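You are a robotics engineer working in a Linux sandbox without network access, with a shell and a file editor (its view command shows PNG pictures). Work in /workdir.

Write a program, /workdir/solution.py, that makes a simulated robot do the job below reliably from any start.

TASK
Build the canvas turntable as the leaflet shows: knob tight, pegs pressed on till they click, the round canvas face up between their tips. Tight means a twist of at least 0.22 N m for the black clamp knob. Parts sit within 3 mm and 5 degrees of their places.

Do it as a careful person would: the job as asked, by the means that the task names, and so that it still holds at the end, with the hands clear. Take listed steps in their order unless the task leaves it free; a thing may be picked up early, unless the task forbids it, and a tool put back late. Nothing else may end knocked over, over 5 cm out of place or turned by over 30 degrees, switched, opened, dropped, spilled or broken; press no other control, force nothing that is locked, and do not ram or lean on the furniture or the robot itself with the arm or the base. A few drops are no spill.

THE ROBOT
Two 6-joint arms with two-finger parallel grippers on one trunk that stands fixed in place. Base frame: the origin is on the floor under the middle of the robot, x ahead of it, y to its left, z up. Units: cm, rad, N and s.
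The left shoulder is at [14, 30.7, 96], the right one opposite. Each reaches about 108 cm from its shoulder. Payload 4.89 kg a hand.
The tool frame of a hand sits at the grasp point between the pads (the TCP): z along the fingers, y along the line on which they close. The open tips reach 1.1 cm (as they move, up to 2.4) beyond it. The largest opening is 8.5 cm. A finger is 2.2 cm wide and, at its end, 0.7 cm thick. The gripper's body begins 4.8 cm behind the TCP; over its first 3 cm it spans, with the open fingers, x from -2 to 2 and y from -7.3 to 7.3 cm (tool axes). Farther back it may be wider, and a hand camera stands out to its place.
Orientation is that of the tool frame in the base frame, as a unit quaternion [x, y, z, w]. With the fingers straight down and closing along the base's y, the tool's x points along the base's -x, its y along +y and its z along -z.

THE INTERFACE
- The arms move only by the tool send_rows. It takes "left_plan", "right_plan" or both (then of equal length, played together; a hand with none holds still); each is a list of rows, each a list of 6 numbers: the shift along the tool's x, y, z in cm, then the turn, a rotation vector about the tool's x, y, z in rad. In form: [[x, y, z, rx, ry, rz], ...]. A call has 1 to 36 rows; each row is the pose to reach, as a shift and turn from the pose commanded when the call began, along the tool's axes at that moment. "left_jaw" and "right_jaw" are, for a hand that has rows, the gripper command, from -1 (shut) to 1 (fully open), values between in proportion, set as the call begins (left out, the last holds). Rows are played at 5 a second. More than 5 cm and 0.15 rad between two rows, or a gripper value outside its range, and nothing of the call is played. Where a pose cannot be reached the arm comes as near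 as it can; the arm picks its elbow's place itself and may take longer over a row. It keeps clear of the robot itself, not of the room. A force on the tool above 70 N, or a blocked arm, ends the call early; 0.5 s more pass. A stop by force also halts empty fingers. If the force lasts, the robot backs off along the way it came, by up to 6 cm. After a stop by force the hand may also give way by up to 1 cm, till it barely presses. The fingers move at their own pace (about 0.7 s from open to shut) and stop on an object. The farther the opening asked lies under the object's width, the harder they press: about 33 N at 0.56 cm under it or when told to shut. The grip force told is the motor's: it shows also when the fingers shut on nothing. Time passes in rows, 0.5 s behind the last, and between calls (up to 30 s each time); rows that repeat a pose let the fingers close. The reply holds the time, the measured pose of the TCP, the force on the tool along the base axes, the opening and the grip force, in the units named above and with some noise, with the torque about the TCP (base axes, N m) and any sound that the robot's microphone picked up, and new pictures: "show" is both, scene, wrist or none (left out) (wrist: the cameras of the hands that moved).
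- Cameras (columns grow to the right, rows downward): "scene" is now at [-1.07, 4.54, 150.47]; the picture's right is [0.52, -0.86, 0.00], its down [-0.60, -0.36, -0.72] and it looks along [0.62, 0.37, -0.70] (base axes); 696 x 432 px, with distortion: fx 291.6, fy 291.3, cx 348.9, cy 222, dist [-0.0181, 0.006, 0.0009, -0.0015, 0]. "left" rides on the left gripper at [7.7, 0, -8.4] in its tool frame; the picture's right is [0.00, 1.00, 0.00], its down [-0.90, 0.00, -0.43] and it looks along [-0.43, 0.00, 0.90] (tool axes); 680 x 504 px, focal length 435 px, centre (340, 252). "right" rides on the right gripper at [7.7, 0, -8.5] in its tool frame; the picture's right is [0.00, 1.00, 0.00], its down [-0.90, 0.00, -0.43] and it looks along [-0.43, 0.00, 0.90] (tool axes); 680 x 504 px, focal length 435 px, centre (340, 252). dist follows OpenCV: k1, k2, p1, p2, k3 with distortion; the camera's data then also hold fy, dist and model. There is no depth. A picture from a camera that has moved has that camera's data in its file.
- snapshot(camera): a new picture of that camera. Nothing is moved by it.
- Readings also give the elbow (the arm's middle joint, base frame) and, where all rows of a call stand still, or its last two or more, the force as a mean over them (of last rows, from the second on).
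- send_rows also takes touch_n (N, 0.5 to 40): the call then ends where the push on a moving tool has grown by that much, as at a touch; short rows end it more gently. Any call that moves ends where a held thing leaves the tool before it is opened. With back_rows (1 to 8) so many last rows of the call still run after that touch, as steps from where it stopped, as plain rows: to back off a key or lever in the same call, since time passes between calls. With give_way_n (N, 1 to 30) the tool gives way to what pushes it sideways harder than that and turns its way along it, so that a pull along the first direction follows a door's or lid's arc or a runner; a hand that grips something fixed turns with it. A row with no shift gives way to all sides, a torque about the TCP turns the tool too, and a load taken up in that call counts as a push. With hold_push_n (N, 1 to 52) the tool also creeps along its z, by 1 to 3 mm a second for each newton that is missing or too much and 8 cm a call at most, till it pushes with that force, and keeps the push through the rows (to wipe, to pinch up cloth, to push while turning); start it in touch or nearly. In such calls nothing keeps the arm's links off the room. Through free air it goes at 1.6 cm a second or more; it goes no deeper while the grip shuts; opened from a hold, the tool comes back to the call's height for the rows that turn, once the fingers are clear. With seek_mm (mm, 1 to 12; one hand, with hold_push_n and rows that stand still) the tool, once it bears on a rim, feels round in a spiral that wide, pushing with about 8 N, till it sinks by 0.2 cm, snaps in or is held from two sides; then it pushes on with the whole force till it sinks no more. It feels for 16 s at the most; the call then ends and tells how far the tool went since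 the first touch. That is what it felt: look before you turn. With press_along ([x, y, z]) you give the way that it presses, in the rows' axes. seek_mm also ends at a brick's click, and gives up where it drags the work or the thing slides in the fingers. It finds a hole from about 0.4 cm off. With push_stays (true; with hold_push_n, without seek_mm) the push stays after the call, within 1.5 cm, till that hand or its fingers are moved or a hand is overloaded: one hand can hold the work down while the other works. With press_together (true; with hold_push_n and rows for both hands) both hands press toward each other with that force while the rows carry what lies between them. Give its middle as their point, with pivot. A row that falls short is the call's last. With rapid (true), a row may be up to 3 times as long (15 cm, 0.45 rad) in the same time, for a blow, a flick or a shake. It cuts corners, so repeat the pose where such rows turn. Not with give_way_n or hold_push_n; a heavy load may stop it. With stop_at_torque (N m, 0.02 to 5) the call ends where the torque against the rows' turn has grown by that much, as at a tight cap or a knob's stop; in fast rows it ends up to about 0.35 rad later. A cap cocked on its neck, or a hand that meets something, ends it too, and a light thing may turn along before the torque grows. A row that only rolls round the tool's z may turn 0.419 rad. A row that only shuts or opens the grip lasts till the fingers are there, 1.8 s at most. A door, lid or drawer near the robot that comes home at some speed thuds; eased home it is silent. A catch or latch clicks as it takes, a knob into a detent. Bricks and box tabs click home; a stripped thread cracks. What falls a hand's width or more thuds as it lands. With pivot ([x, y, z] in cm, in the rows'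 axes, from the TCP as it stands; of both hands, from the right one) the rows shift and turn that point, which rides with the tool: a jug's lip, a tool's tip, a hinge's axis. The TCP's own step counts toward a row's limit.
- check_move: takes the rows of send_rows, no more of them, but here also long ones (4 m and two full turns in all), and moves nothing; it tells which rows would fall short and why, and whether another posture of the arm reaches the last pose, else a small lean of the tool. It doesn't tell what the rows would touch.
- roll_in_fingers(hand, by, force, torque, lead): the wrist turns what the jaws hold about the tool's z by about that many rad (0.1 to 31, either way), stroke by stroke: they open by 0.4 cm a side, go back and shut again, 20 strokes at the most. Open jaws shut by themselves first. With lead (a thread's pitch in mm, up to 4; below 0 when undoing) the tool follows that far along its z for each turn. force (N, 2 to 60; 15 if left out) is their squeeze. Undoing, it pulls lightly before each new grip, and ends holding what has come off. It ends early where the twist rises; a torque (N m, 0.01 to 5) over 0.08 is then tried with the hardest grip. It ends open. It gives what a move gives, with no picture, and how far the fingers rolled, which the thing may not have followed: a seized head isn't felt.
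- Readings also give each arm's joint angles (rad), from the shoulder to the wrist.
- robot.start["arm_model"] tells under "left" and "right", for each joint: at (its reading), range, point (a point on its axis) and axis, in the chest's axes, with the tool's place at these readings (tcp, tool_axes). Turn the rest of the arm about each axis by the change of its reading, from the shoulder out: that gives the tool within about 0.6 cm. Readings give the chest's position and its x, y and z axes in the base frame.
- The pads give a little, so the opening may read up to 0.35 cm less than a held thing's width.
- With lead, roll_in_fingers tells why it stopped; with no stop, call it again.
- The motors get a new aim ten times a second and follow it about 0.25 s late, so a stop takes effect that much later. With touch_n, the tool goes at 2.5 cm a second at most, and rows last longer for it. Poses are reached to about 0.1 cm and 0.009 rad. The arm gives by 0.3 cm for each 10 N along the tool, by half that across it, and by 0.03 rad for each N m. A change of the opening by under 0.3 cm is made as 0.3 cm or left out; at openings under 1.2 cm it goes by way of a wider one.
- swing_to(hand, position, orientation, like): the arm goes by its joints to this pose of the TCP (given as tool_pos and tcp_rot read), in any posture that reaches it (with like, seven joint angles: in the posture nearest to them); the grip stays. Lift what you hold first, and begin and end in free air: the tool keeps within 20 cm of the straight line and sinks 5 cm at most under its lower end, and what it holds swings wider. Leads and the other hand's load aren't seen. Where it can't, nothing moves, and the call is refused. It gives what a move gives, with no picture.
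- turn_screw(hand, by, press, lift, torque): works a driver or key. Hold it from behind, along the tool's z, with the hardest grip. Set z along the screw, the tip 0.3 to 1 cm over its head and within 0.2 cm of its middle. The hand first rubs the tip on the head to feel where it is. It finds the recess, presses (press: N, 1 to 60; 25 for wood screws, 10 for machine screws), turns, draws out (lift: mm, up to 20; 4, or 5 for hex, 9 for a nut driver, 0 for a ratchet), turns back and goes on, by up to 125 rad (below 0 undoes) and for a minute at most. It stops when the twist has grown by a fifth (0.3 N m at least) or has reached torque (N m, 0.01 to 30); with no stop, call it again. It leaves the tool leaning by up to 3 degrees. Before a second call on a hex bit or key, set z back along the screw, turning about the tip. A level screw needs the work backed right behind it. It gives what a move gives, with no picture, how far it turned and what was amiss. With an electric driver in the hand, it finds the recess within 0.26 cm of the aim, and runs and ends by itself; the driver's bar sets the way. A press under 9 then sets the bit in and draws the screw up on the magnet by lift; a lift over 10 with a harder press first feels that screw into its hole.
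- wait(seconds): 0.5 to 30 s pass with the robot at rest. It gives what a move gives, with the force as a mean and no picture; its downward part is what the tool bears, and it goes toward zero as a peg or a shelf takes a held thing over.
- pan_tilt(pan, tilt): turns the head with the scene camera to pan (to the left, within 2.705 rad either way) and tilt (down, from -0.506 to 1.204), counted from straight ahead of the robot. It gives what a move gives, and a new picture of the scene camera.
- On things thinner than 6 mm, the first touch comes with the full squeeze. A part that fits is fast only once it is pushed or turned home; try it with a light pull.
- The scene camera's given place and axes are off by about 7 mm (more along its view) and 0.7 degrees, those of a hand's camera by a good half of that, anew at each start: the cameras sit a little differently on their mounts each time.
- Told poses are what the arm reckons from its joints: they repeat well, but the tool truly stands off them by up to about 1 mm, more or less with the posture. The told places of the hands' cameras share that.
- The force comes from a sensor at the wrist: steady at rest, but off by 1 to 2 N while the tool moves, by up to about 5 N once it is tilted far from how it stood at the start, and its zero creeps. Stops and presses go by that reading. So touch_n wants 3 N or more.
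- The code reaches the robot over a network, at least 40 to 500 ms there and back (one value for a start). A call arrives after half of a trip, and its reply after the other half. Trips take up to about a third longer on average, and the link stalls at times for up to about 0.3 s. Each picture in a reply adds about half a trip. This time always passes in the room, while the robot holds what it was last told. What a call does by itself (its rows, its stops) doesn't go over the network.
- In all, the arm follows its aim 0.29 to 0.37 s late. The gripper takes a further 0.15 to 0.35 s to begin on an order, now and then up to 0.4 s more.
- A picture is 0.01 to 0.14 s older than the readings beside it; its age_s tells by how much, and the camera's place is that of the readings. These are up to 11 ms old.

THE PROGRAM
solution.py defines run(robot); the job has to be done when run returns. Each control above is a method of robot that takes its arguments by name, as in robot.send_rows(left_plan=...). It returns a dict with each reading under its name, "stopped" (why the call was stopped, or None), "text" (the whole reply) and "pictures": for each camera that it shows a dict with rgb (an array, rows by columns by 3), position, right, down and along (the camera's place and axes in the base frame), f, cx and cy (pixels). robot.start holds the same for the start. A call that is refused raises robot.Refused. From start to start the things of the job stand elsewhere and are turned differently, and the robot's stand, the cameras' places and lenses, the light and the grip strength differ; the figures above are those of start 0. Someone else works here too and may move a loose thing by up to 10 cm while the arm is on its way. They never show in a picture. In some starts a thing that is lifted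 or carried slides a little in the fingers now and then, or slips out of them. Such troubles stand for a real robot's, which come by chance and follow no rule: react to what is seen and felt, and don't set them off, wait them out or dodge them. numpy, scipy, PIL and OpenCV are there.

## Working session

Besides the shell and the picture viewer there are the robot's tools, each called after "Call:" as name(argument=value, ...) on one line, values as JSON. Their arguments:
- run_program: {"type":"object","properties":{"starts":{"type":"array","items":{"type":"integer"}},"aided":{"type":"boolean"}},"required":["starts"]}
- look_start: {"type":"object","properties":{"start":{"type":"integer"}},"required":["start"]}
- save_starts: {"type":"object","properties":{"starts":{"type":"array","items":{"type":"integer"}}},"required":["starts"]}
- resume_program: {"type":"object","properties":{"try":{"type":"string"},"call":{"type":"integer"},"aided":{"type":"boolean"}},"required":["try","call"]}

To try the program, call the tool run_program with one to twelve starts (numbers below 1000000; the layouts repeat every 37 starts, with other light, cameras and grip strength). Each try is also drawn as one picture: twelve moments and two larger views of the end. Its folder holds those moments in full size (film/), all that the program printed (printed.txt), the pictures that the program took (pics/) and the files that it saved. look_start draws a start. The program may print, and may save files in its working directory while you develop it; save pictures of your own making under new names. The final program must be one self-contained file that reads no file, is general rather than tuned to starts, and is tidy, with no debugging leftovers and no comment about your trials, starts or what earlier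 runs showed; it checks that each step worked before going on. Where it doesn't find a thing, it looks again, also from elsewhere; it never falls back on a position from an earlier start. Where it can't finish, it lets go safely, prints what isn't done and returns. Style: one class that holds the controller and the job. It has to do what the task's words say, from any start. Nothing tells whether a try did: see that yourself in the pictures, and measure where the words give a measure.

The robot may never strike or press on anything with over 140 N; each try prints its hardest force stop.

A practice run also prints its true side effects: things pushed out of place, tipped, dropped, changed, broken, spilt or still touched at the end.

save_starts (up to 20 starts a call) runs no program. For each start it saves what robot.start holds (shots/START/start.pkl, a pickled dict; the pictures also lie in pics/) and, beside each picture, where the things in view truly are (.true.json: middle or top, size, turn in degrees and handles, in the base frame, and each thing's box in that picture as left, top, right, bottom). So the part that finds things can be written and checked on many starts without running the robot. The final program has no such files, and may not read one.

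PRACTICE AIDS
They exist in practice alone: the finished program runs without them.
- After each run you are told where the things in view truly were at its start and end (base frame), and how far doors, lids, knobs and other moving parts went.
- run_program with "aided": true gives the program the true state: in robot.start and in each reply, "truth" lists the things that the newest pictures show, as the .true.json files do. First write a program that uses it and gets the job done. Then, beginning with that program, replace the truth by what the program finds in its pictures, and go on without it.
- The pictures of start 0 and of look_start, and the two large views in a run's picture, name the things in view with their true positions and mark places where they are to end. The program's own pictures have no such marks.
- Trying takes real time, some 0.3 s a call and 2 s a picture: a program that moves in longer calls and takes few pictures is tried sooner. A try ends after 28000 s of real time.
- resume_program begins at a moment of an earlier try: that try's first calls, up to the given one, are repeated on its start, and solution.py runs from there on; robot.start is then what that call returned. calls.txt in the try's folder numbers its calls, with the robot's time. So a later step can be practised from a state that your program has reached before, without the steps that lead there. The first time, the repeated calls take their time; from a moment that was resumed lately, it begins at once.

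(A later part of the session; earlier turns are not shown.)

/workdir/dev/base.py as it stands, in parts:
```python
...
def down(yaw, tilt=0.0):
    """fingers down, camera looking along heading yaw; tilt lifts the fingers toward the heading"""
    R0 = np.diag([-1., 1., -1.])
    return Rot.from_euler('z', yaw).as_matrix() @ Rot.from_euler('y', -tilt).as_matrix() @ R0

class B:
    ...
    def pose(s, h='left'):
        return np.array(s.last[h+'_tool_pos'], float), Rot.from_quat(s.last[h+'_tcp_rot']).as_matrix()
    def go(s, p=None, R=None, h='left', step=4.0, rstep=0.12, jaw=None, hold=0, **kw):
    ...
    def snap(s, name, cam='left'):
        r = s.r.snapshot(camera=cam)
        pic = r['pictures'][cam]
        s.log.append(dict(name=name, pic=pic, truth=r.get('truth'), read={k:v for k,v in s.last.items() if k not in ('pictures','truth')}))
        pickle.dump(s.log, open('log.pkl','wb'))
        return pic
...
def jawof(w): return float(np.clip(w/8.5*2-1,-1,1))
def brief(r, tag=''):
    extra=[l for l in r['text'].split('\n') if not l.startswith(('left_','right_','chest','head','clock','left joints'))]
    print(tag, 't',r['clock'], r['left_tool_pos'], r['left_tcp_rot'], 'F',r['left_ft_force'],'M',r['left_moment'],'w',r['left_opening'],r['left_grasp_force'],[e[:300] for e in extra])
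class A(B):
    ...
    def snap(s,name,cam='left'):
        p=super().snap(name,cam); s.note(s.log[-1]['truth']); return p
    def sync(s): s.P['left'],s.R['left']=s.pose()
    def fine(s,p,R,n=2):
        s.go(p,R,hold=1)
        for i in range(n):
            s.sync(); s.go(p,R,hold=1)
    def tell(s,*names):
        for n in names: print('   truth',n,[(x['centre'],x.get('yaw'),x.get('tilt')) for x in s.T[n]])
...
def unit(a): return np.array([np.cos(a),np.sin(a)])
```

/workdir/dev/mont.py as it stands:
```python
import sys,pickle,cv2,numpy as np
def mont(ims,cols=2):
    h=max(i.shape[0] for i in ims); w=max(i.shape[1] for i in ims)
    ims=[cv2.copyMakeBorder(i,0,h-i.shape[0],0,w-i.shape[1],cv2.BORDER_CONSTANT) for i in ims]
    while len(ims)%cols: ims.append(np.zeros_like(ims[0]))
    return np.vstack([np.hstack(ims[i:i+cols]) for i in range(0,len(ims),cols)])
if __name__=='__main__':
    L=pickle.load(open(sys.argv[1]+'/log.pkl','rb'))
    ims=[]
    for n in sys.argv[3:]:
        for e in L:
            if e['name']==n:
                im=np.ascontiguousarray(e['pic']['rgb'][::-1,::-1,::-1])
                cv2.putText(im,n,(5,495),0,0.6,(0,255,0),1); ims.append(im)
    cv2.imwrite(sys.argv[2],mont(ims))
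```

Call:
resume_program(try="runs/008_start0", call=242, aided=true)

```text
start 0: the program ran to its end; ended at 661 s after 94 calls; force stops 0; side effects: none; picture: runs/009_start0/film.png
truly, at the start (base frame, cm): turntable foot middle [68.9, 50.5, 77.2], turned -70.0 degrees; bronze thrust washer middle [40.9, 81.1, 75.9], turned -36.0 degrees; ball bearing middle [72.8, 32.5, 75.4], turned -45.0 degrees; aluminium platter middle [51.4, 74.6, 78.7], turned -16.0 degrees; purple turntable arm middle [32.2, 68.3, 76.6], turned 54.0 degrees; purple turntable arm middle [36.6, 65.0, 76.6], turned -126.0 degrees; purple turntable arm middle [40.9, 61.8, 76.6], turned -126.0 degrees; purple turntable arm middle [45.3, 58.6, 76.6], turned 54.0 degrees; yellow clamp ring middle [78.4, 27.0, 75.5], turned -45.0 degrees; round blank canvas middle [88.4, 35.3, 79.7], turned -45.0 degrees; black clamp knob middle [84.5, 20.8, 75.8], turned -45.0 degrees; orange canvas peg middle [68.2, 26.6, 77.2], turned -45.0 degrees; orange canvas peg middle [72.0, 22.8, 77.2], turned -45.0 degrees; orange canvas peg middle [75.8, 18.9, 77.2], turned -45.0 degrees; orange canvas peg middle [79.6, 15.1, 77.2], turned -45.0 degrees; arm board middle [43.8, 70.3, 75.4], turned -36.0 degrees
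truly, at the end (base frame, cm): turntable foot middle [68.9, 50.5, 77.2], turned -70.0 degrees; aluminium platter middle [68.9, 50.5, 81.4], turned -27.0 degrees; purple turntable arm middle [74.0, 48.0, 82.1], turned -27.0 degrees; purple turntable arm middle [71.5, 55.6, 82.1], turned 64.0 degrees; purple turntable arm middle [63.9, 53.1, 82.1], turned 153.0 degrees; purple turntable arm middle [66.4, 45.5, 82.1], turned -114.0 degrees; yellow clamp ring middle [68.9, 50.5, 82.6], turned -77.0 degrees; round blank canvas middle [88.4, 35.3, 79.7], turned -45.0 degrees; black clamp knob middle [68.9, 50.5, 84.1], turned 92.0 degrees; orange canvas peg middle [76.3, 46.8, 84.4], turned -69.0 degrees; orange canvas peg middle [72.6, 57.9, 84.4], turned -69.0 degrees; orange canvas peg middle [61.6, 54.2, 84.4], turned -67.0 degrees; orange canvas peg middle [65.3, 43.2, 84.4], turned -83.0 degrees; canvas board middle [83.1, 30.0, 76.4], turned -45.0 degrees
truly, parts that move: violet bottle lid turns from 0 (shut) to 150 (open) degrees: 0 at the start, 0 to 0 on the way, 0 at the end
3.9, 47.8, 82.1], -29.0, 0), ([71.6, 55.5, 82.1], 63.0, 0), ([63.9, 53.2, 82.1], 152.0, 0), ([66.2, 45.5, 82.1], -116.0, 0)]
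at t 607.6 [61.63, 54.39, 86.85] [-0.175, 0.985, 0.0, 0.002] F [-0.2, -0.5, -0.9] M [0.08, -0.04, -0.01] w 2.4 32.8 []
insert (seat 85.36) t 609.7 [61.56, 54.44, 85.94] [-0.175, 0.985, 0.0, 0.002] F [0.6, -1.3, -0.2] M [0.14, -0.05, -0.02] w 2.4 33.1 ["stopped in row 6 (left hand): the force on the tool changed by as much as was asked; the commanded pose now lies on the row's line, as far along as the tool got"]
   truth peg [([76.1, 46.6, 84.5], -71.0, 2), ([72.7, 57.8, 84.4], -70.0, 1), ([61.6, 54.4, 85.0], -69.0, 0), ([79.6, 15.1, 77.2], -45.0, 0)]
push 35 t 612.7 [61.49, 54.63, 84.89] [-0.175, 0.984, 0.001, 0.004] F [-10.8, 3.9, 32.4] M [-0.02, -0.03, -0.05] w 2.4 33.1 ['heard: snap']
   truth peg [([75.8, 46.7, 85.0], -72.0, 5), ([72.6, 57.9, 84.4], -71.0, 4), ([61.5, 54.6, 83.9], -70.0, 1), ([79.6, 15.1, 77.2], -45.0, 0)]
   truth platter [([68.8, 50.6, 81.5], -29.0, 4)]
   truth foot [([68.9, 50.5, 77.2], -70.0, 0)]
peg3 shut t 632.6 [79.62, 15.12, 78.27] [-0.384, 0.923, 0.0, 0.003] F [-0.3, -0.6, -0.3] M [0.07, -0.06, -0.01] w 2.4 33.2 []
   truth arm [([73.9, 47.7, 82.1], -30.0, 0), ([71.7, 55.4, 82.1], 62.0, 0), ([64.0, 53.3, 82.1], 151.0, 0), ([66.2, 45.5, 82.1], -117.0, 0)]
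at t 645.7 [64.98, 43.16, 86.88] [-0.174, 0.985, 0.002, -0.001] F [0.1, -0.8, -0.8] M [0.12, 0.0, 0.0] w 2.3 33.0 []
insert (seat 85.36) t 648.0 [64.94, 43.09, 85.59] [-0.174, 0.985, -0.002, 0.0] F [0.0, -0.2, -0.1] M [0.14, -0.09, -0.02] w 2.3 33.1 ["stopped in row 7 (left hand): the force on the tool changed by as much as was asked; the commanded pose now lies on the row's line, as far along as the tool got"]
   truth peg [([76.0, 46.3, 84.5], -71.0, 3), ([72.7, 57.6, 84.8], -71.0, 3), ([61.6, 54.3, 84.4], -69.0, 3), ([65.0, 43.1, 84.6], -83.0, 0)]
push 35 t 651.1 [65.08, 42.95, 84.95] [-0.173, 0.985, 0.0, 0.006] F [-5.4, -7.2, 34.8] M [0.21, 0.02, 0.05] w 2.3 33.1 ['heard: snap']
   truth peg [([76.1, 46.4, 84.4], -70.0, 4), ([72.5, 57.5, 85.0], -69.0, 5), ([61.5, 54.0, 84.5], -67.0, 5), ([65.1, 42.9, 83.9], -83.0, 1)]
   truth platter [([68.8, 50.4, 81.5], -27.0, 4)]
   truth foot [([68.9, 50.5, 77.2], -70.0, 0)]
   truth peg [([76.3, 46.8, 84.4], -69.0, 1), ([72.6, 57.9, 84.4], -69.0, 1), ([61.6, 54.2, 84.4], -67.0, 2), ([65.3, 43.2, 84.4], -83.0, 2)]
   truth platter [([68.9, 50.5, 81.4], -27.0, 0)]
   truth foot [([68.9, 50.5, 77.2], -70.0, 0)]
```

```bash
cd /workdir; cut -c1-260 runs/009_start0/printed.txt | grep -v -E 'truth foot|^(left|right|chest|head)' | sed 's/the force on the tool changed by as much as was asked.*//' | head -46; tail -2 runs/009_start0/calls.txt
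```

```text
peg0 shut t 505.8 [68.19, 26.6, 78.34] [-0.381, 0.925, 0.002, 0.002] F [0.4, -0.4, 0.1] M [0.05, 0.05, 0.0] w 2.4 32.9 []
   truth arm [([73.9, 47.8, 82.1], -29.0, 0), ([71.6, 55.5, 82.1], 63.0, 0), ([63.9, 53.2, 82.1], 152.0, 0), ([66.3, 45.4, 82.1], -116.0, 0)]
at t 517.9 [76.16, 46.53, 86.88] [-0.175, 0.985, -0.001, 0.001] F [0.0, -0.4, -0.5] M [0.05, -0.02, 0.0] w 2.4 33.1 []
insert (seat 85.36) t 520.1 [76.25, 46.49, 85.83] [-0.175, 0.985, -0.001, 0.001] F [-0.8, 0.5, -0.2] M [-0.02, -0.04, -0.02] w 2.4 32.6 ["stopped in row 6 (left hand): 
   truth peg [([76.2, 46.5, 84.8], -70.0, 0), ([72.0, 22.8, 77.2], -45.0, 0), ([75.8, 18.9, 77.2], -45.0, 0), ([79.6, 15.1, 77.2], -45.0, 0)]
push 10 t 523.2 [76.32, 46.52, 85.53] [-0.174, 0.985, -0.002, 0.005] F [1.6, -2.1, 9.8] M [0.01, 0.0, 0.0] w 2.4 32.4 []
push 15 t 525.6 [76.36, 46.52, 85.38] [-0.174, 0.985, -0.002, 0.005] F [0.7, -1.4, 13.8] M [-0.04, 0.04, 0.02] w 2.4 33.2 []
push 20 t 528.1 [76.35, 46.52, 85.05] [-0.175, 0.985, 0.001, 0.004] F [1.7, -1.7, 19.1] M [0.17, 0.12, -0.01] w 2.4 33.3 ['heard: snap']
push 25 t 530.6 [76.36, 46.5, 85.01] [-0.175, 0.985, 0.002, 0.005] F [0.7, -1.6, 26.4] M [0.18, 0.21, 0.0] w 2.4 32.9 []
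push 30 t 533.1 [76.39, 46.52, 84.99] [-0.175, 0.985, 0.002, 0.005] F [-0.1, -1.7, 28.7] M [0.19, 0.22, 0.01] w 2.4 32.8 []
push 35 t 535.5 [76.43, 46.55, 84.95] [-0.175, 0.985, 0.003, 0.005] F [-0.6, -1.6, 34.6] M [0.23, 0.29, 0.01] w 2.4 32.8 []
   truth peg [([76.4, 46.5, 83.9], -70.0, 1), ([72.0, 22.8, 77.2], -45.0, 0), ([75.8, 18.9, 77.2], -45.0, 0), ([79.6, 15.1, 77.2], -45.0, 0)]
   truth platter [([69.0, 50.4, 81.5], -28.0, 4)]
peg1 shut t 554.3 [72.01, 22.77, 78.36] [-0.382, 0.924, -0.003, 0.0] F [-0.1, -0.9, 0.2] M [0.11, -0.05, -0.01] w 2.4 32.3 []
   truth arm [([73.9, 47.9, 82.1], -28.0, 0), ([71.4, 55.6, 82.1], 64.0, 0), ([63.8, 53.1, 82.1], 153.0, 0), ([66.3, 45.5, 82.1], -115.0, 0)]
at t 566.8 [72.56, 57.93, 86.87] [-0.171, 0.985, 0.002, 0.002] F [-0.3, -0.8, -1.0] M [0.11, -0.05, -0.01] w 2.4 33.3 []
insert (seat 85.36) t 568.9 [72.59, 58.01, 85.98] [-0.171, 0.985, 0.004, 0.003] F [-0.4, -0.4, 0.0] M [0.03, -0.05, 0.0] w 2.4 32.5 ["stopped in row 6 (left hand): 
   truth peg [([76.3, 46.9, 84.4], -69.0, 2), ([72.6, 58.0, 84.9], -70.0, 1), ([75.8, 18.9, 77.2], -45.0, 0), ([79.6, 15.1, 77.2], -45.0, 0)]
push 35 t 572.0 [72.79, 58.06, 84.98] [-0.171, 0.985, 0.003, 0.007] F [-0.7, -0.7, 33.3] M [-0.06, 0.08, -0.02] w 2.4 32.6 ['heard: snap']
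   truth peg [([76.4, 46.9, 84.4], -70.0, 4), ([72.9, 58.1, 83.9], -70.0, 1), ([75.8, 18.9, 77.2], -45.0, 0), ([79.6, 15.1, 77.2], -45.0, 0)]
   truth platter [([69.0, 50.6, 81.5], -28.0, 4)]
peg2 shut t 593.1 [75.84, 18.95, 78.24] [-0.38, 0.925, 0.001, 0.003] F [0.1, -0.9, 0.6] M [0.11, -0.01, 0.0] w 2.4 32.9 []
   truth arm [([73.9, 47.8, 82.1], -29.0, 0), ([71.6, 55.5, 82.1], 63.0, 0), ([63.9, 53.2, 82.1], 152.0, 0), ([66.2, 45.5, 82.1], -116.0, 0)]
at t 607.6 [61.63, 54.39, 86.85] [-0.175, 0.985, 0.0, 0.002] F [-0.2, -0.5, -0.9] M [0.08, -0.04, -0.01] w 2.4 32.8 []
insert (seat 85.36) t 609.7 [61.56, 54.44, 85.94] [-0.175, 0.985, 0.0, 0.002] F [0.6, -1.3, -0.2] M [0.14, -0.05, -0.02] w 2.4 33.1 ["stopped in row 6 (left hand): 
   truth peg [([76.1, 46.6, 84.5], -71.0, 2), ([72.7, 57.8, 84.4], -70.0, 1), ([61.6, 54.4, 85.0], -69.0, 0), ([79.6, 15.1, 77.2], -45.0, 0)]
push 35 t 612.7 [61.49, 54.63, 84.89] [-0.175, 0.984, 0.001, 0.004] F [-10.8, 3.9, 32.4] M [-0.02, -0.03, -0.05] w 2.4 33.1 ['heard: snap']
   truth peg [([75.8, 46.7, 85.0], -72.0, 5), ([72.6, 57.9, 84.4], -71.0, 4), ([61.5, 54.6, 83.9], -70.0, 1), ([79.6, 15.1, 77.2], -45.0, 0)]
   truth platter [([68.8, 50.6, 81.5], -29.0, 4)]
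peg3 shut t 632.6 [79.62, 15.12, 78.27] [-0.384, 0.923, 0.0, 0.003] F [-0.3, -0.6, -0.3] M [0.07, -0.06, -0.01] w 2.4 33.2 []
   truth arm [([73.9, 47.7, 82.1], -30.0, 0), ([71.7, 55.4, 82.1], 62.0, 0), ([64.0, 53.3, 82.1], 151.0, 0), ([66.2, 45.5, 82.1], -117.0, 0)]
at t 645.7 [64.98, 43.16, 86.88] [-0.174, 0.985, 0.002, -0.001] F [0.1, -0.8, -0.8] M [0.12, 0.0, 0.0] w 2.3 33.0 []
insert (seat 85.36) t 648.0 [64.94, 43.09, 85.59] [-0.174, 0.985, -0.002, 0.0] F [0.0, -0.2, -0.1] M [0.14, -0.09, -0.02] w 2.3 33.1 ["stopped in row 7 (left hand): 
   truth peg [([76.0, 46.3, 84.5], -71.0, 3), ([72.7, 57.6, 84.8], -71.0, 3), ([61.6, 54.3, 84.4], -69.0, 3), ([65.0, 43.1, 84.6], -83.0, 0)]
push 35 t 651.1 [65.08, 42.95, 84.95] [-0.173, 0.985, 0.0, 0.006] F [-5.4, -7.2, 34.8] M [0.21, 0.02, 0.05] w 2.3 33.1 ['heard: snap']
   truth peg [([76.1, 46.4, 84.4], -70.0, 4), ([72.5, 57.5, 85.0], -69.0, 5), ([61.5, 54.0, 84.5], -67.0, 5), ([65.1, 42.9, 83.9], -83.0, 1)]
   truth platter [([68.8, 50.4, 81.5], -27.0, 4)]
   truth peg [([76.3, 46.8, 84.4], -69.0, 1), ([72.6, 57.9, 84.4], -69.0, 1), ([61.6, 54.2, 84.4], -67.0, 2), ([65.3, 43.2, 84.4], -83.0, 2)]
   truth platter [([68.9, 50.5, 81.4], -27.0, 0)]
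335 658.7 s snapshot
336 661.2 s send_rows
```

```bash
cd /workdir; python3 -c "
import pickle
for run in ('008','009'):
  L=pickle.load(open(f'runs/{run}_start0/log.pkl','rb'))
  for e in L:
    r=e['read']; g=lambda n:[(t['centre'][2],t['yaw'],t['tilt']) for t in e['truth'] if n in t['name']]
    print(e['name'],r['clock'],g('knob'),g('platter'),g('ring')[-1:])
print([t for t in L[-1]['truth'] if 'knob' in t['name']])
" | tail -32
```

```text
turn2 398.6 [(84.5, -128.0, 0)] [(81.4, -28.0, 0)] [(82.6, -77.0, 0)]
turn3 411.4 [(84.4, -81.0, 0)] [(81.4, -28.0, 0)] [(82.6, -77.0, 0)]
turn4 425.1 [(84.3, -33.0, 0)] [(81.4, -28.0, 0)] [(82.6, -77.0, 0)]
turn5 442.1 [(84.2, 18.0, 0)] [(81.4, -28.0, 0)] [(82.6, -77.0, 0)]
turn6 458.7 [(84.1, 97.0, 0)] [(81.4, -25.0, 0)] [(82.6, -74.0, 0)]
tight 475.9 [(84.1, 77.0, 0)] [(81.4, -30.0, 0)] [(82.6, -78.0, 0)]
knob_done 483.4 [(84.1, 78.0, 0)] [(81.4, -28.0, 0)] [(82.6, -77.0, 0)]
free 491.4 [(84.1, 78.0, 0)] [(81.4, -28.0, 0)] [(82.6, -77.0, 0)]
s0 491.3 [(84.1, 91.0, 0)] [(81.4, -28.0, 0)] [(82.6, -79.0, 0)]
sc 491.3 [(84.1, 91.0, 0)] [(81.4, -28.0, 0)] [(82.6, -79.0, 0)]
peg0_pre 496.3 [(84.1, 91.0, 0)] [(81.4, -28.0, 0)] [(82.6, -79.0, 0)]
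peg0_held 508.0 [(84.1, 91.0, 0)] [(81.4, -28.0, 0)] [(82.6, -79.0, 0)]
look 512.5 [(84.1, 91.0, 0)] [(81.4, -28.0, 0)] [(82.6, -79.0, 0)]
peg0_in 520.1 [(84.2, 90.0, 2)] [(81.5, -29.0, 2)] [(82.6, -79.0, 2)]
peg0_pushed 535.5 [(84.2, 91.0, 4)] [(81.5, -28.0, 4)] [(82.7, -78.0, 4)]
peg1_pre 544.9 [(84.1, 91.0, 0)] [(81.4, -27.0, 0)] [(82.6, -78.0, 0)]
peg1_held 556.6 [(84.1, 91.0, 0)] [(81.4, -27.0, 0)] [(82.6, -78.0, 0)]
look 561.4 [(84.1, 91.0, 0)] [(81.4, -27.0, 0)] [(82.6, -78.0, 0)]
peg1_in 568.9 [(84.2, 92.0, 2)] [(81.5, -27.0, 2)] [(82.6, -77.0, 2)]
peg1_pushed 572.0 [(84.2, 91.0, 4)] [(81.5, -28.0, 4)] [(82.7, -78.0, 4)]
peg2_pre 582.8 [(84.1, 90.0, 0)] [(81.4, -28.0, 0)] [(82.6, -79.0, 0)]
peg2_held 595.4 [(84.1, 90.0, 0)] [(81.4, -28.0, 0)] [(82.6, -79.0, 0)]
look 601.3 [(84.1, 90.0, 0)] [(81.4, -28.0, 0)] [(82.6, -79.0, 0)]
peg2_in 609.7 [(84.1, 91.0, 1)] [(81.5, -28.0, 1)] [(82.6, -79.0, 1)]
peg2_pushed 612.7 [(84.2, 89.0, 4)] [(81.5, -29.0, 4)] [(82.7, -80.0, 4)]
peg3_pre 623.1 [(84.1, 89.0, 0)] [(81.4, -30.0, 0)] [(82.6, -80.0, 0)]
peg3_held 634.8 [(84.1, 89.0, 0)] [(81.4, -30.0, 0)] [(82.6, -80.0, 0)]
look 640.3 [(84.1, 89.0, 0)] [(81.4, -30.0, 0)] [(82.6, -80.0, 0)]
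peg3_in 648.0 [(84.2, 90.0, 2)] [(81.5, -29.0, 2)] [(82.7, -79.0, 2)]
peg3_pushed 651.1 [(84.2, 91.0, 4)] [(81.5, -27.0, 4)] [(82.7, -78.0, 4)]
pegs_done 658.4 [(84.1, 92.0, 0)] [(81.4, -27.0, 0)] [(82.6, -77.0, 0)]
[{'name': 'black clamp knob', 'centre': [68.9, 50.5, 84.1], 'size': [4.2, 4.2, 1.8], 'yaw': 92.0, 'tilt': 0, 'foot_top_z': [83.2, 85.0]}]
```

```bash
cd /workdir; cat > dev/e7.py <<'E'
def side(hd,dip): return down(hd,np.pi/2-dip)@Rot.from_euler('z',-np.pi/2).as_matrix()
def run(robot):
    b = A(robot); r = np.radians
    b.snap('s0'); b.snap('sc','scene'); F=np.array(b.T['foot'][0]['centre'][:2]); top=81.2
    b.go([42,-20,108],down(0),h='right')
    b.go([80,35,100],down(r(0)),hold=1); b.snap('canv'); C=np.array(b.T['canvas'][0]['centre'][:2])
    b.go([62,35,104],down(r(20)),hold=1,jaw=jawof(3.6)); print(b.last['left_joint angles'])
    hd=r(40); dip=r(18); u=np.r_[unit(hd),0]; R=side(hd,dip)
    G=np.r_[C,79.7]-6.1*u
    p=G-.75*R[:,2]
    hi=p-8*u+[0,0,18]
    try:
        b.last=robot.swing_to(hand='left',position=list(map(float,hi)),orientation=list(map(float,Rot.from_matrix(R).as_quat())),like=[.15,.7,0,1.6,.5,-2.3,-1.35])
    except robot.Refused as e:
        print('refused',e); return
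    brief(b.last,'swing'); print(b.last['left_joint angles']); b.sync(); b.snap('swung','scene')
    b.fine(p-5*u+[0,0,3],R,1); b.go(p-5*u,R,step=.6,hold=1,touch_n=6); brief(b.last,'pre'); b.snap('pre')
    brief(b.go(p,R,step=.5,hold=1,touch_n=6),'in'); b.snap('in'); b.tell('canvas')
    brief(b.go(jaw=-1,hold=3),'shut'); b.snap('shut'); b.tell('canvas')
    R2=side(hd,0); p2=G+[0,0,3.5]-.75*R2[:,2]
    brief(b.go(p2,R2,step=.4,hold=2),'lift'); b.snap('lift'); b.tell('canvas')
    b.go(p2+[0,0,7],R2,step=1.5,hold=1); b.snap('up'); b.tell('canvas'); brief(b.last,'up')
    pp,RR=b.pose(); off=RR.T@(np.array(b.T['canvas'][0]['centre'])-pp); print('off',off)
    R3=side(r(25),0); p3=np.r_[F,86.5]-R3@off
    brief(b.go(p3+[0,0,4],R3,step=2,rstep=.05,hold=1),'over'); print(b.last['left_joint angles']); b.sync()
    b.fine(p3+[0,0,1.6],R3,1); b.snap('over'); b.snap('overs','scene'); b.tell('canvas')
    brief(b.go(p3-[0,0,.5],R3,step=.2,touch_n=3),'set'); b.snap('set'); b.tell('canvas','platter')
    brief(b.go(jaw=jawof(2.8),hold=3),'open'); b.snap('open'); b.tell('canvas','platter')
    brief(b.go(b.P['left']-6*R3[:,2],step=1,hold=1),'back'); b.snap('back'); b.tell('canvas','platter','peg')
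    b.go(b.P['left']+[0,0,14])
    try:
        b.last=robot.swing_to(hand='left',position=[*map(float,F-[5,2]),102.],orientation=list(map(float,Rot.from_matrix(down(r(20))).as_quat())),like=[-.35,.1,0,1.8,1.9,1.57,0])
    except robot.Refused as e:
        print('refused',e); return
    brief(b.last,'swing'); b.snap('end'); b.tell('canvas','platter','peg')
E
cat dev/base.py dev/e7.py > solution.py
```

```text
(no output)
```

Call:
resume_program(try="runs/009_start0", call=336, aided=true)

```text
start 0: the program ran to its end; ended at 721 s after 34 calls; force stops 0; side effects: none; picture: runs/010_start0/film.png
truly, at the start (base frame, cm): turntable foot middle [68.9, 50.5, 77.2], turned -70.0 degrees; bronze thrust washer middle [40.9, 81.1, 75.9], turned -36.0 degrees; ball bearing middle [72.8, 32.5, 75.4], turned -45.0 degrees; aluminium platter middle [51.4, 74.6, 78.7], turned -16.0 degrees; purple turntable arm middle [32.2, 68.3, 76.6], turned 54.0 degrees; purple turntable arm middle [36.6, 65.0, 76.6], turned -126.0 degrees; purple turntable arm middle [40.9, 61.8, 76.6], turned -126.0 degrees; purple turntable arm middle [45.3, 58.6, 76.6], turned 54.0 degrees; yellow clamp ring middle [78.4, 27.0, 75.5], turned -45.0 degrees; round blank canvas middle [88.4, 35.3, 79.7], turned -45.0 degrees; black clamp knob middle [84.5, 20.8, 75.8], turned -45.0 degrees; orange canvas peg middle [68.2, 26.6, 77.2], turned -45.0 degrees; orange canvas peg middle [72.0, 22.8, 77.2], turned -45.0 degrees; orange canvas peg middle [75.8, 18.9, 77.2], turned -45.0 degrees; orange canvas peg middle [79.6, 15.1, 77.2], turned -45.0 degrees; arm board middle [43.8, 70.3, 75.4], turned -36.0 degrees
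truly, at the end (base frame, cm): turntable foot middle [68.9, 50.5, 77.2], turned -70.0 degrees; aluminium platter middle [68.9, 50.5, 81.4], turned -69.0 degrees; purple turntable arm middle [71.0, 45.2, 82.1], turned -70.0 degrees; purple turntable arm middle [67.0, 55.8, 82.1], turned 111.0 degrees; purple turntable arm middle [63.7, 48.5, 82.1], turned -157.0 degrees; round blank canvas middle [67.7, 49.8, 86.8], turned -60.0 degrees; orange canvas peg middle [71.8, 42.8, 84.4], turned -112.0 degrees; orange canvas peg middle [76.7, 53.5, 84.4], turned -111.0 degrees; orange canvas peg middle [66.0, 58.2, 84.4], turned -109.0 degrees; orange canvas peg middle [61.2, 47.4, 84.4], turned -108.0 degrees; canvas board middle [83.1, 30.0, 76.4], turned -45.0 degrees; turntable leaflet middle [88.4, 71.7, 87.3], turned -54.0 degrees; arm board middle [43.8, 70.3, 75.4], turned -36.0 degrees
truly, parts that move: berry bottle lid turns from 0 (shut) to 150 (open) degrees: 0 at the start, 0 to 0 on the way, 0 at the end; gold bottle lid turns from 0 (shut) to 150 (open) degrees: 0 at the start, 0 to 0 on the way, 0 at the end; violet bottle lid turns from 0 (shut) to 150 (open) degrees: 0 at the start, 0 to 0 on the way, 0 at the end
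1.5, -0.1] M [0.04, -0.05, 0.12] w 3.65 0.1 []
[0.307, 0.738, 0.0, 1.182, -0.199, -2.499, -1.117]
pre t 682.3 [79.46, 27.7, 79.95] [0.732, -0.342, 0.249, -0.534] F [0.0, -1.9, 0.0] M [0.02, -0.03, 0.18] w 3.65 0.0 []
in t 686.1 [83.23, 30.96, 79.88] [0.734, -0.34, 0.251, -0.532] F [-0.6, -1.7, -0.3] M [0.04, -0.08, 0.09] w 3.65 0.0 []
   truth canvas [([88.4, 35.3, 79.7], -45.0, 0)]
shut t 689.1 [83.25, 30.96, 80.03] [0.729, -0.338, 0.253, -0.538] F [-0.3, -1.9, 2.9] M [0.45, -0.4, 0.06] w 2.43 33.1 []
   truth canvas [([88.4, 35.3, 79.7], -45.0, 0)]
lift t 693.1 [83.17, 30.98, 83.23] [0.642, -0.297, 0.299, -0.64] F [-0.4, -0.6, -1.5] M [0.0, -0.08, -0.03] w 1.57 33.4 []
   truth canvas [([88.2, 35.3, 83.1], -45.0, 1)]
   truth canvas [([88.2, 35.3, 90.1], -45.0, 1)]
up t 696.0 [83.16, 31.0, 90.2] [0.642, -0.297, 0.299, -0.64] F [-1.1, -1.2, -1.7] M [-0.01, -0.1, -0.01] w 1.57 32.3 []
off [-0.03935648  0.09075749  6.62508975]
over t 700.6 [62.88, 47.65, 90.42] [0.598, -0.378, 0.38, -0.596] F [-0.1, -1.7, -2.3] M [0.02, -0.2, 0.18] w 1.57 32.9 []
[-0.257, 0.37, 0.0, 2.314, 1.115, -1.754, -1.567]
   truth canvas [([68.5, 50.3, 88.7], -60.0, 2)]
set t 706.1 [62.48, 47.5, 89.05] [0.602, -0.39, 0.37, -0.59] F [-5.0, -3.6, 11.6] M [-0.07, 0.28, 0.16] w 1.57 32.6 ["stopped in row 3 (left hand): the force on the tool changed by as much as was asked; the commanded pose now lies on the row's line, as far along as the tool got"]
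   truth canvas [([68.5, 50.3, 88.7], -60.0, 3)]
   truth platter [([68.7, 50.4, 81.6], -69.0, 5)]
open t 709.9 [62.45, 47.47, 89.46] [0.604, -0.394, 0.368, -0.587] F [-2.1, -1.6, 10.5] M [0.0, 0.16, 0.08] w 2.59 0.1 []
   truth canvas [([68.4, 50.3, 88.2], -61.0, 7)]
   truth platter [([68.7, 50.4, 81.5], -69.0, 5)]
back t 713.2 [57.25, 45.04, 88.61] [0.601, -0.388, 0.373, -0.591] F [0.9, -1.1, -1.5] M [0.06, -0.21, 0.18] w 2.75 0.1 []
   truth canvas [([67.7, 49.8, 86.8], -60.0, 6)]
   truth platter [([68.9, 50.5, 81.4], -69.0, 0)]
   truth peg [([71.8, 42.8, 84.4], -112.0, 1), ([76.7, 53.5, 84.4], -111.0, 1), ([66.0, 58.2, 84.4], -109.0, 2), ([61.2, 47.4, 84.4], -108.0, 2)]
swing t 720.6 [63.93, 48.52, 101.98] [-0.173, 0.985, -0.001, -0.001] F [-0.2, -0.6, -1.4] M [0.08, -0.04, -0.01] w 2.75 0.0 []
   truth canvas [([67.7, 49.8, 86.8], -60.0, 6)]
   truth platter [([68.9, 50.5, 81.4], -69.0, 0)]
   truth peg [([71.8, 42.8, 84.4], -112.0, 1), ([76.7, 53.5, 84.4], -111.0, 1), ([66.0, 58.2, 84.4], -109.0, 2), ([61.2, 47.4, 84.4], -108.0, 2)]
```

```bash
cd /workdir; cut -c1-260 runs/010_start0/printed.txt | sed 's/the force on the tool changed by as much as was asked.*//' | head -16; python3 dev/mont.py runs/010_start0 v.png pre shut up set back end
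```

```text
[-0.117, 0.161, 0.0, 1.663, 1.824, 1.571, 0.227]
swing t 675.6 [77.01, 25.78, 97.94] [0.734, -0.344, 0.247, -0.532] F [0.1, -1.5, -0.1] M [0.04, -0.05, 0.12] w 3.65 0.1 []
[0.307, 0.738, 0.0, 1.182, -0.199, -2.499, -1.117]
pre t 682.3 [79.46, 27.7, 79.95] [0.732, -0.342, 0.249, -0.534] F [0.0, -1.9, 0.0] M [0.02, -0.03, 0.18] w 3.65 0.0 []
in t 686.1 [83.23, 30.96, 79.88] [0.734, -0.34, 0.251, -0.532] F [-0.6, -1.7, -0.3] M [0.04, -0.08, 0.09] w 3.65 0.0 []
   truth canvas [([88.4, 35.3, 79.7], -45.0, 0)]
shut t 689.1 [83.25, 30.96, 80.03] [0.729, -0.338, 0.253, -0.538] F [-0.3, -1.9, 2.9] M [0.45, -0.4, 0.06] w 2.43 33.1 []
   truth canvas [([88.4, 35.3, 79.7], -45.0, 0)]
lift t 693.1 [83.17, 30.98, 83.23] [0.642, -0.297, 0.299, -0.64] F [-0.4, -0.6, -1.5] M [0.0, -0.08, -0.03] w 1.57 33.4 []
   truth canvas [([88.2, 35.3, 83.1], -45.0, 1)]
   truth canvas [([88.2, 35.3, 90.1], -45.0, 1)]
up t 696.0 [83.16, 31.0, 90.2] [0.642, -0.297, 0.299, -0.64] F [-1.1, -1.2, -1.7] M [-0.01, -0.1, -0.01] w 1.57 32.3 []
off [-0.03935648  0.09075749  6.62508975]
over t 700.6 [62.88, 47.65, 90.42] [0.598, -0.378, 0.38, -0.596] F [-0.1, -1.7, -2.3] M [0.02, -0.2, 0.18] w 1.57 32.9 []
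[-0.257, 0.37, 0.0, 2.314, 1.115, -1.754, -1.567]
   truth canvas [([68.5, 50.3, 88.7], -60.0, 2)]
```

```bash
cd /workdir; python3 -c "
import pickle
for run in ('010',):
  L=pickle.load(open(f'runs/{run}_start0/log.pkl','rb'))
  for e in L:
    r=e['read']; g=lambda n:[(t['centre'],t['yaw'],t['tilt']) for t in e['truth'] if n in t['name']]
    print(e['name'],r['clock'],g('platter'),g('peg')[:1])
"; python3 dev/mont.py runs/010_start0 v.png pre shut up over back end
```

```text
s0 661.2 [([68.9, 50.5, 81.4], -27.0, 0)] [([76.3, 46.7, 84.4], -70.0, 1)]
sc 661.2 [([68.9, 50.5, 81.4], -27.0, 0)] [([76.3, 46.7, 84.4], -70.0, 1)]
canv 666.9 [([68.9, 50.5, 81.4], -27.0, 0)] [([76.3, 46.7, 84.4], -70.0, 1)]
swung 675.6 [([68.9, 50.5, 81.4], -27.0, 0)] [([76.3, 46.7, 84.4], -70.0, 1)]
pre 682.3 [([68.9, 50.5, 81.4], -27.0, 0)] [([76.3, 46.7, 84.4], -70.0, 1)]
in 686.1 [([68.9, 50.5, 81.4], -27.0, 0)] []
shut 689.1 [([68.9, 50.5, 81.4], -27.0, 0)] []
lift 693.1 [([68.9, 50.5, 81.4], -27.0, 0)] []
up 696.0 [([68.9, 50.5, 81.4], -27.0, 0)] []
over 703.5 [([68.7, 50.4, 81.5], -68.0, 6)] [([71.5, 42.7, 84.5], -111.0, 6)]
overs 703.5 [([68.7, 50.4, 81.5], -68.0, 6)] [([71.5, 42.7, 84.5], -111.0, 6)]
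set 706.1 [([68.7, 50.4, 81.6], -69.0, 5)] [([71.5, 42.6, 84.5], -111.0, 5)]
open 709.9 [([68.7, 50.4, 81.5], -69.0, 5)] [([71.5, 42.6, 84.5], -112.0, 5)]
back 713.2 [([68.9, 50.5, 81.4], -69.0, 0)] [([71.8, 42.8, 84.4], -112.0, 1)]
end 720.6 [([68.9, 50.5, 81.4], -69.0, 0)] [([71.8, 42.8, 84.4], -112.0, 1)]
```

View /workdir/v.png

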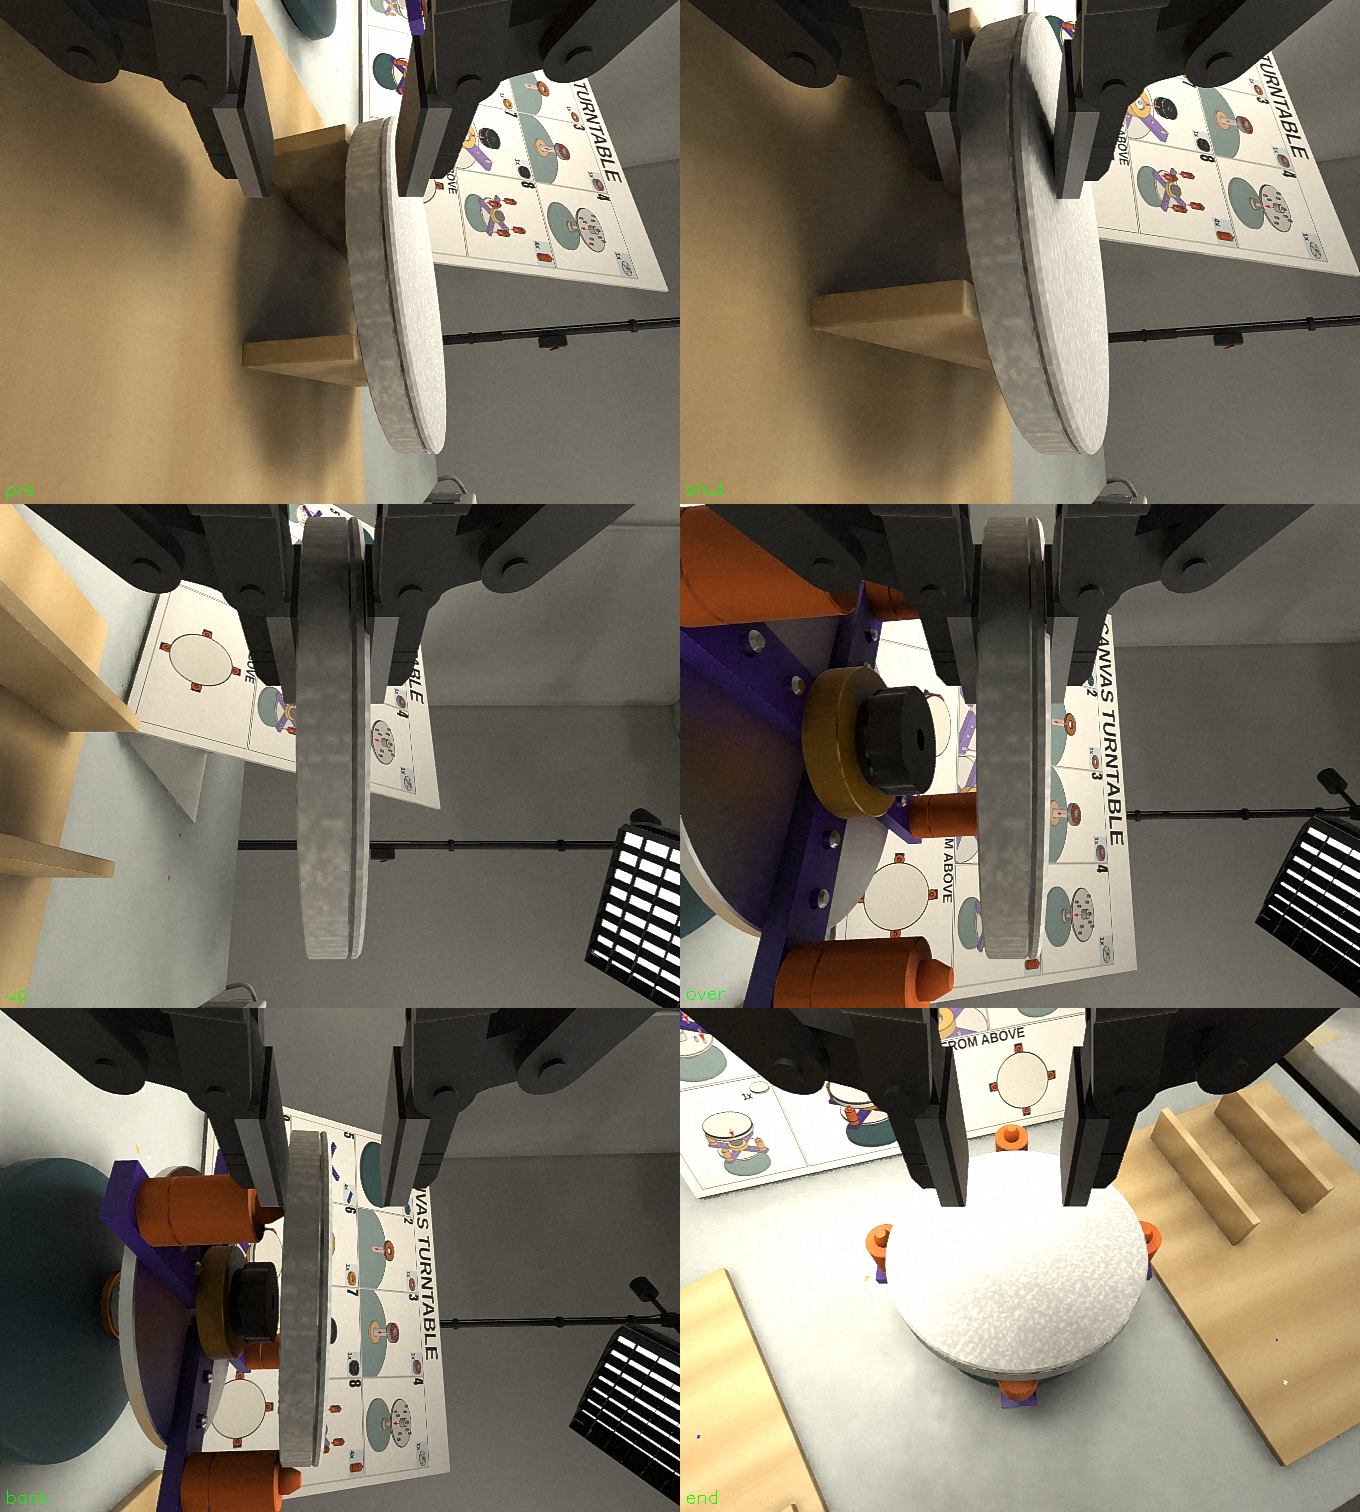

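```bash
cd /workdir; sed -i 's/p2+\[0,0,7\]/p2+[0,0,13]/; s/b.go(p3+\[0,0,4\],R3,step=2,rstep=.05,hold=1)/b.go(p3+[0,0,9.5],R3,step=3,rstep=.08,hold=1)/' dev/e7.py; cat dev/base.py dev/e7.py > solution.py
```

```text
(no output)
```

Call:
resume_program(try="runs/009_start0", call=336, aided=true)

```text
start 0: the program ran to its end; ended at 722 s after 34 calls; force stops 0; side effects: none; picture: runs/011_start0/film.png
truly, at the start (base frame, cm): turntable foot middle [68.9, 50.5, 77.2], turned -70.0 degrees; bronze thrust washer middle [40.9, 81.1, 75.9], turned -36.0 degrees; ball bearing middle [72.8, 32.5, 75.4], turned -45.0 degrees; aluminium platter middle [51.4, 74.6, 78.7], turned -16.0 degrees; purple turntable arm middle [32.2, 68.3, 76.6], turned 54.0 degrees; purple turntable arm middle [36.6, 65.0, 76.6], turned -126.0 degrees; purple turntable arm middle [40.9, 61.8, 76.6], turned -126.0 degrees; purple turntable arm middle [45.3, 58.6, 76.6], turned 54.0 degrees; yellow clamp ring middle [78.4, 27.0, 75.5], turned -45.0 degrees; round blank canvas middle [88.4, 35.3, 79.7], turned -45.0 degrees; black clamp knob middle [84.5, 20.8, 75.8], turned -45.0 degrees; orange canvas peg middle [68.2, 26.6, 77.2], turned -45.0 degrees; orange canvas peg middle [72.0, 22.8, 77.2], turned -45.0 degrees; orange canvas peg middle [75.8, 18.9, 77.2], turned -45.0 degrees; orange canvas peg middle [79.6, 15.1, 77.2], turned -45.0 degrees; arm board middle [43.8, 70.3, 75.4], turned -36.0 degrees
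truly, at the end (base frame, cm): turntable foot middle [68.9, 50.5, 77.2], turned -70.0 degrees; aluminium platter middle [68.9, 50.5, 81.4], turned -27.0 degrees; purple turntable arm middle [63.9, 53.1, 82.1], turned 153.0 degrees; purple turntable arm middle [66.3, 45.5, 82.1], turned -115.0 degrees; round blank canvas middle [68.9, 50.5, 86.6], turned -61.0 degrees; orange canvas peg middle [61.6, 54.3, 84.4], turned -67.0 degrees; orange canvas peg middle [65.3, 43.2, 84.4], turned -70.0 degrees; canvas board middle [83.1, 30.0, 76.4], turned -45.0 degrees; turntable leaflet middle [88.4, 71.7, 87.3], turned -54.0 degrees; arm board middle [43.8, 70.3, 75.4], turned -36.0 degrees
truly, parts that move: gold bottle lid turns from 0 (shut) to 150 (open) degrees: 0 at the start, 0 to 0 on the way, 0 at the end; berry bottle lid turns from 0 (shut) to 150 (open) degrees: 0 at the start, 0 to 0 on the way, 0 at the end; violet bottle lid turns from 0 (shut) to 150 (open) degrees: 0 at the start, 0 to 0 on the way, 0 at the end

swing t 675.8 [77.08, 25.78, 97.94] [0.733, -0.342, 0.251, -0.532] F [0.1, -1.4, -0.5] M [0.07, -0.09, 0.12] w 3.65 0.0 []
[0.305, 0.737, 0.0, 1.185, -0.19, -2.498, -1.119]
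pre t 682.3 [79.33, 27.71, 79.95] [0.735, -0.341, 0.248, -0.531] F [0.0, -1.9, 0.0] M [0.02, -0.03, 0.17] w 3.65 0.0 []
in t 686.1 [83.11, 30.99, 79.9] [0.735, -0.341, 0.248, -0.531] F [-0.4, -1.5, -0.2] M [0.03, -0.07, 0.1] w 3.65 0.0 []
   truth canvas [([88.4, 35.3, 79.7], -45.0, 0)]
shut t 689.1 [83.14, 30.96, 80.04] [0.731, -0.34, 0.249, -0.536] F [-0.6, -1.9, 2.6] M [0.41, -0.41, 0.1] w 2.43 33.1 []
   truth canvas [([88.4, 35.3, 79.7], -45.0, 0)]
lift t 693.1 [83.1, 30.97, 83.2] [0.644, -0.299, 0.295, -0.639] F [-0.1, -0.7, -1.9] M [0.02, -0.13, 0.01] w 1.57 32.5 []
   truth canvas [([88.4, 35.4, 83.1], -45.0, 1)]
   truth canvas [([88.5, 35.4, 96.1], -45.0, 1)]
up t 696.8 [83.16, 31.04, 96.17] [0.642, -0.299, 0.296, -0.641] F [-0.6, -1.1, -1.9] M [0.01, -0.12, 0.03] w 1.57 32.3 []
off [0.12163808 0.0484584  6.89296424]
over t 700.5 [62.53, 47.73, 96.0] [-0.597, 0.378, -0.377, 0.598] F [0.1, -1.3, -2.4] M [0.03, -0.21, 0.14] w 1.57 32.9 []
[-0.26, 0.213, 0.0, 2.292, 0.934, -1.754, -1.573]
   truth canvas [([68.9, 50.5, 88.0], -61.0, 1)]
set t 707.8 [62.65, 47.74, 86.7] [-0.595, 0.378, -0.383, 0.597] F [0.0, -1.0, -0.2] M [0.18, -0.3, 0.14] w 1.57 33.2 ["stopped in row 10 (left hand): the force on the tool changed by as much as was asked; the commanded pose now lies on the row's line, as far along as the tool got"]
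   truth canvas [([69.0, 50.5, 86.7], -61.0, 1)]
   truth platter [([68.9, 50.5, 81.5], -27.0, 0)]
open t 710.6 [62.61, 47.72, 86.68] [0.599, -0.38, 0.381, -0.593] F [0.3, -1.1, -0.9] M [-0.01, -0.15, 0.12] w 2.75 0.1 []
   truth canvas [([68.9, 50.5, 86.6], -61.0, 0)]
   truth platter [([68.9, 50.5, 81.4], -27.0, 0)]
back t 713.9 [57.14, 45.16, 86.76] [0.599, -0.38, 0.381, -0.593] F [0.2, -1.3, -1.0] M [0.03, -0.13, 0.14] w 2.75 0.0 []
   truth canvas [([68.9, 50.5, 86.6], -61.0, 0)]
   truth platter [([68.9, 50.5, 81.4], -27.0, 0)]
   truth peg [([76.2, 46.7, 84.4], -70.0, 1), ([72.6, 57.9, 84.4], -69.0, 1), ([61.6, 54.3, 84.4], -67.0, 2), ([65.3, 43.2, 84.4], -70.0, 2)]
swing t 721.5 [63.93, 48.49, 101.97] [-0.173, 0.985, -0.001, 0.0] F [-0.3, -0.6, -1.0] M [0.08, -0.06, -0.02] w 2.75 0.0 []
   truth canvas [([68.9, 50.5, 86.6], -61.0, 0)]
   truth platter [([68.9, 50.5, 81.4], -27.0, 0)]
   truth peg [([61.6, 54.3, 84.4], -67.0, 2), ([65.3, 43.2, 84.4], -70.0, 2)]
```

```bash
cd /workdir; python3 dev/mont.py runs/011_start0 v.png over set back end
```

```text
(no output)
```

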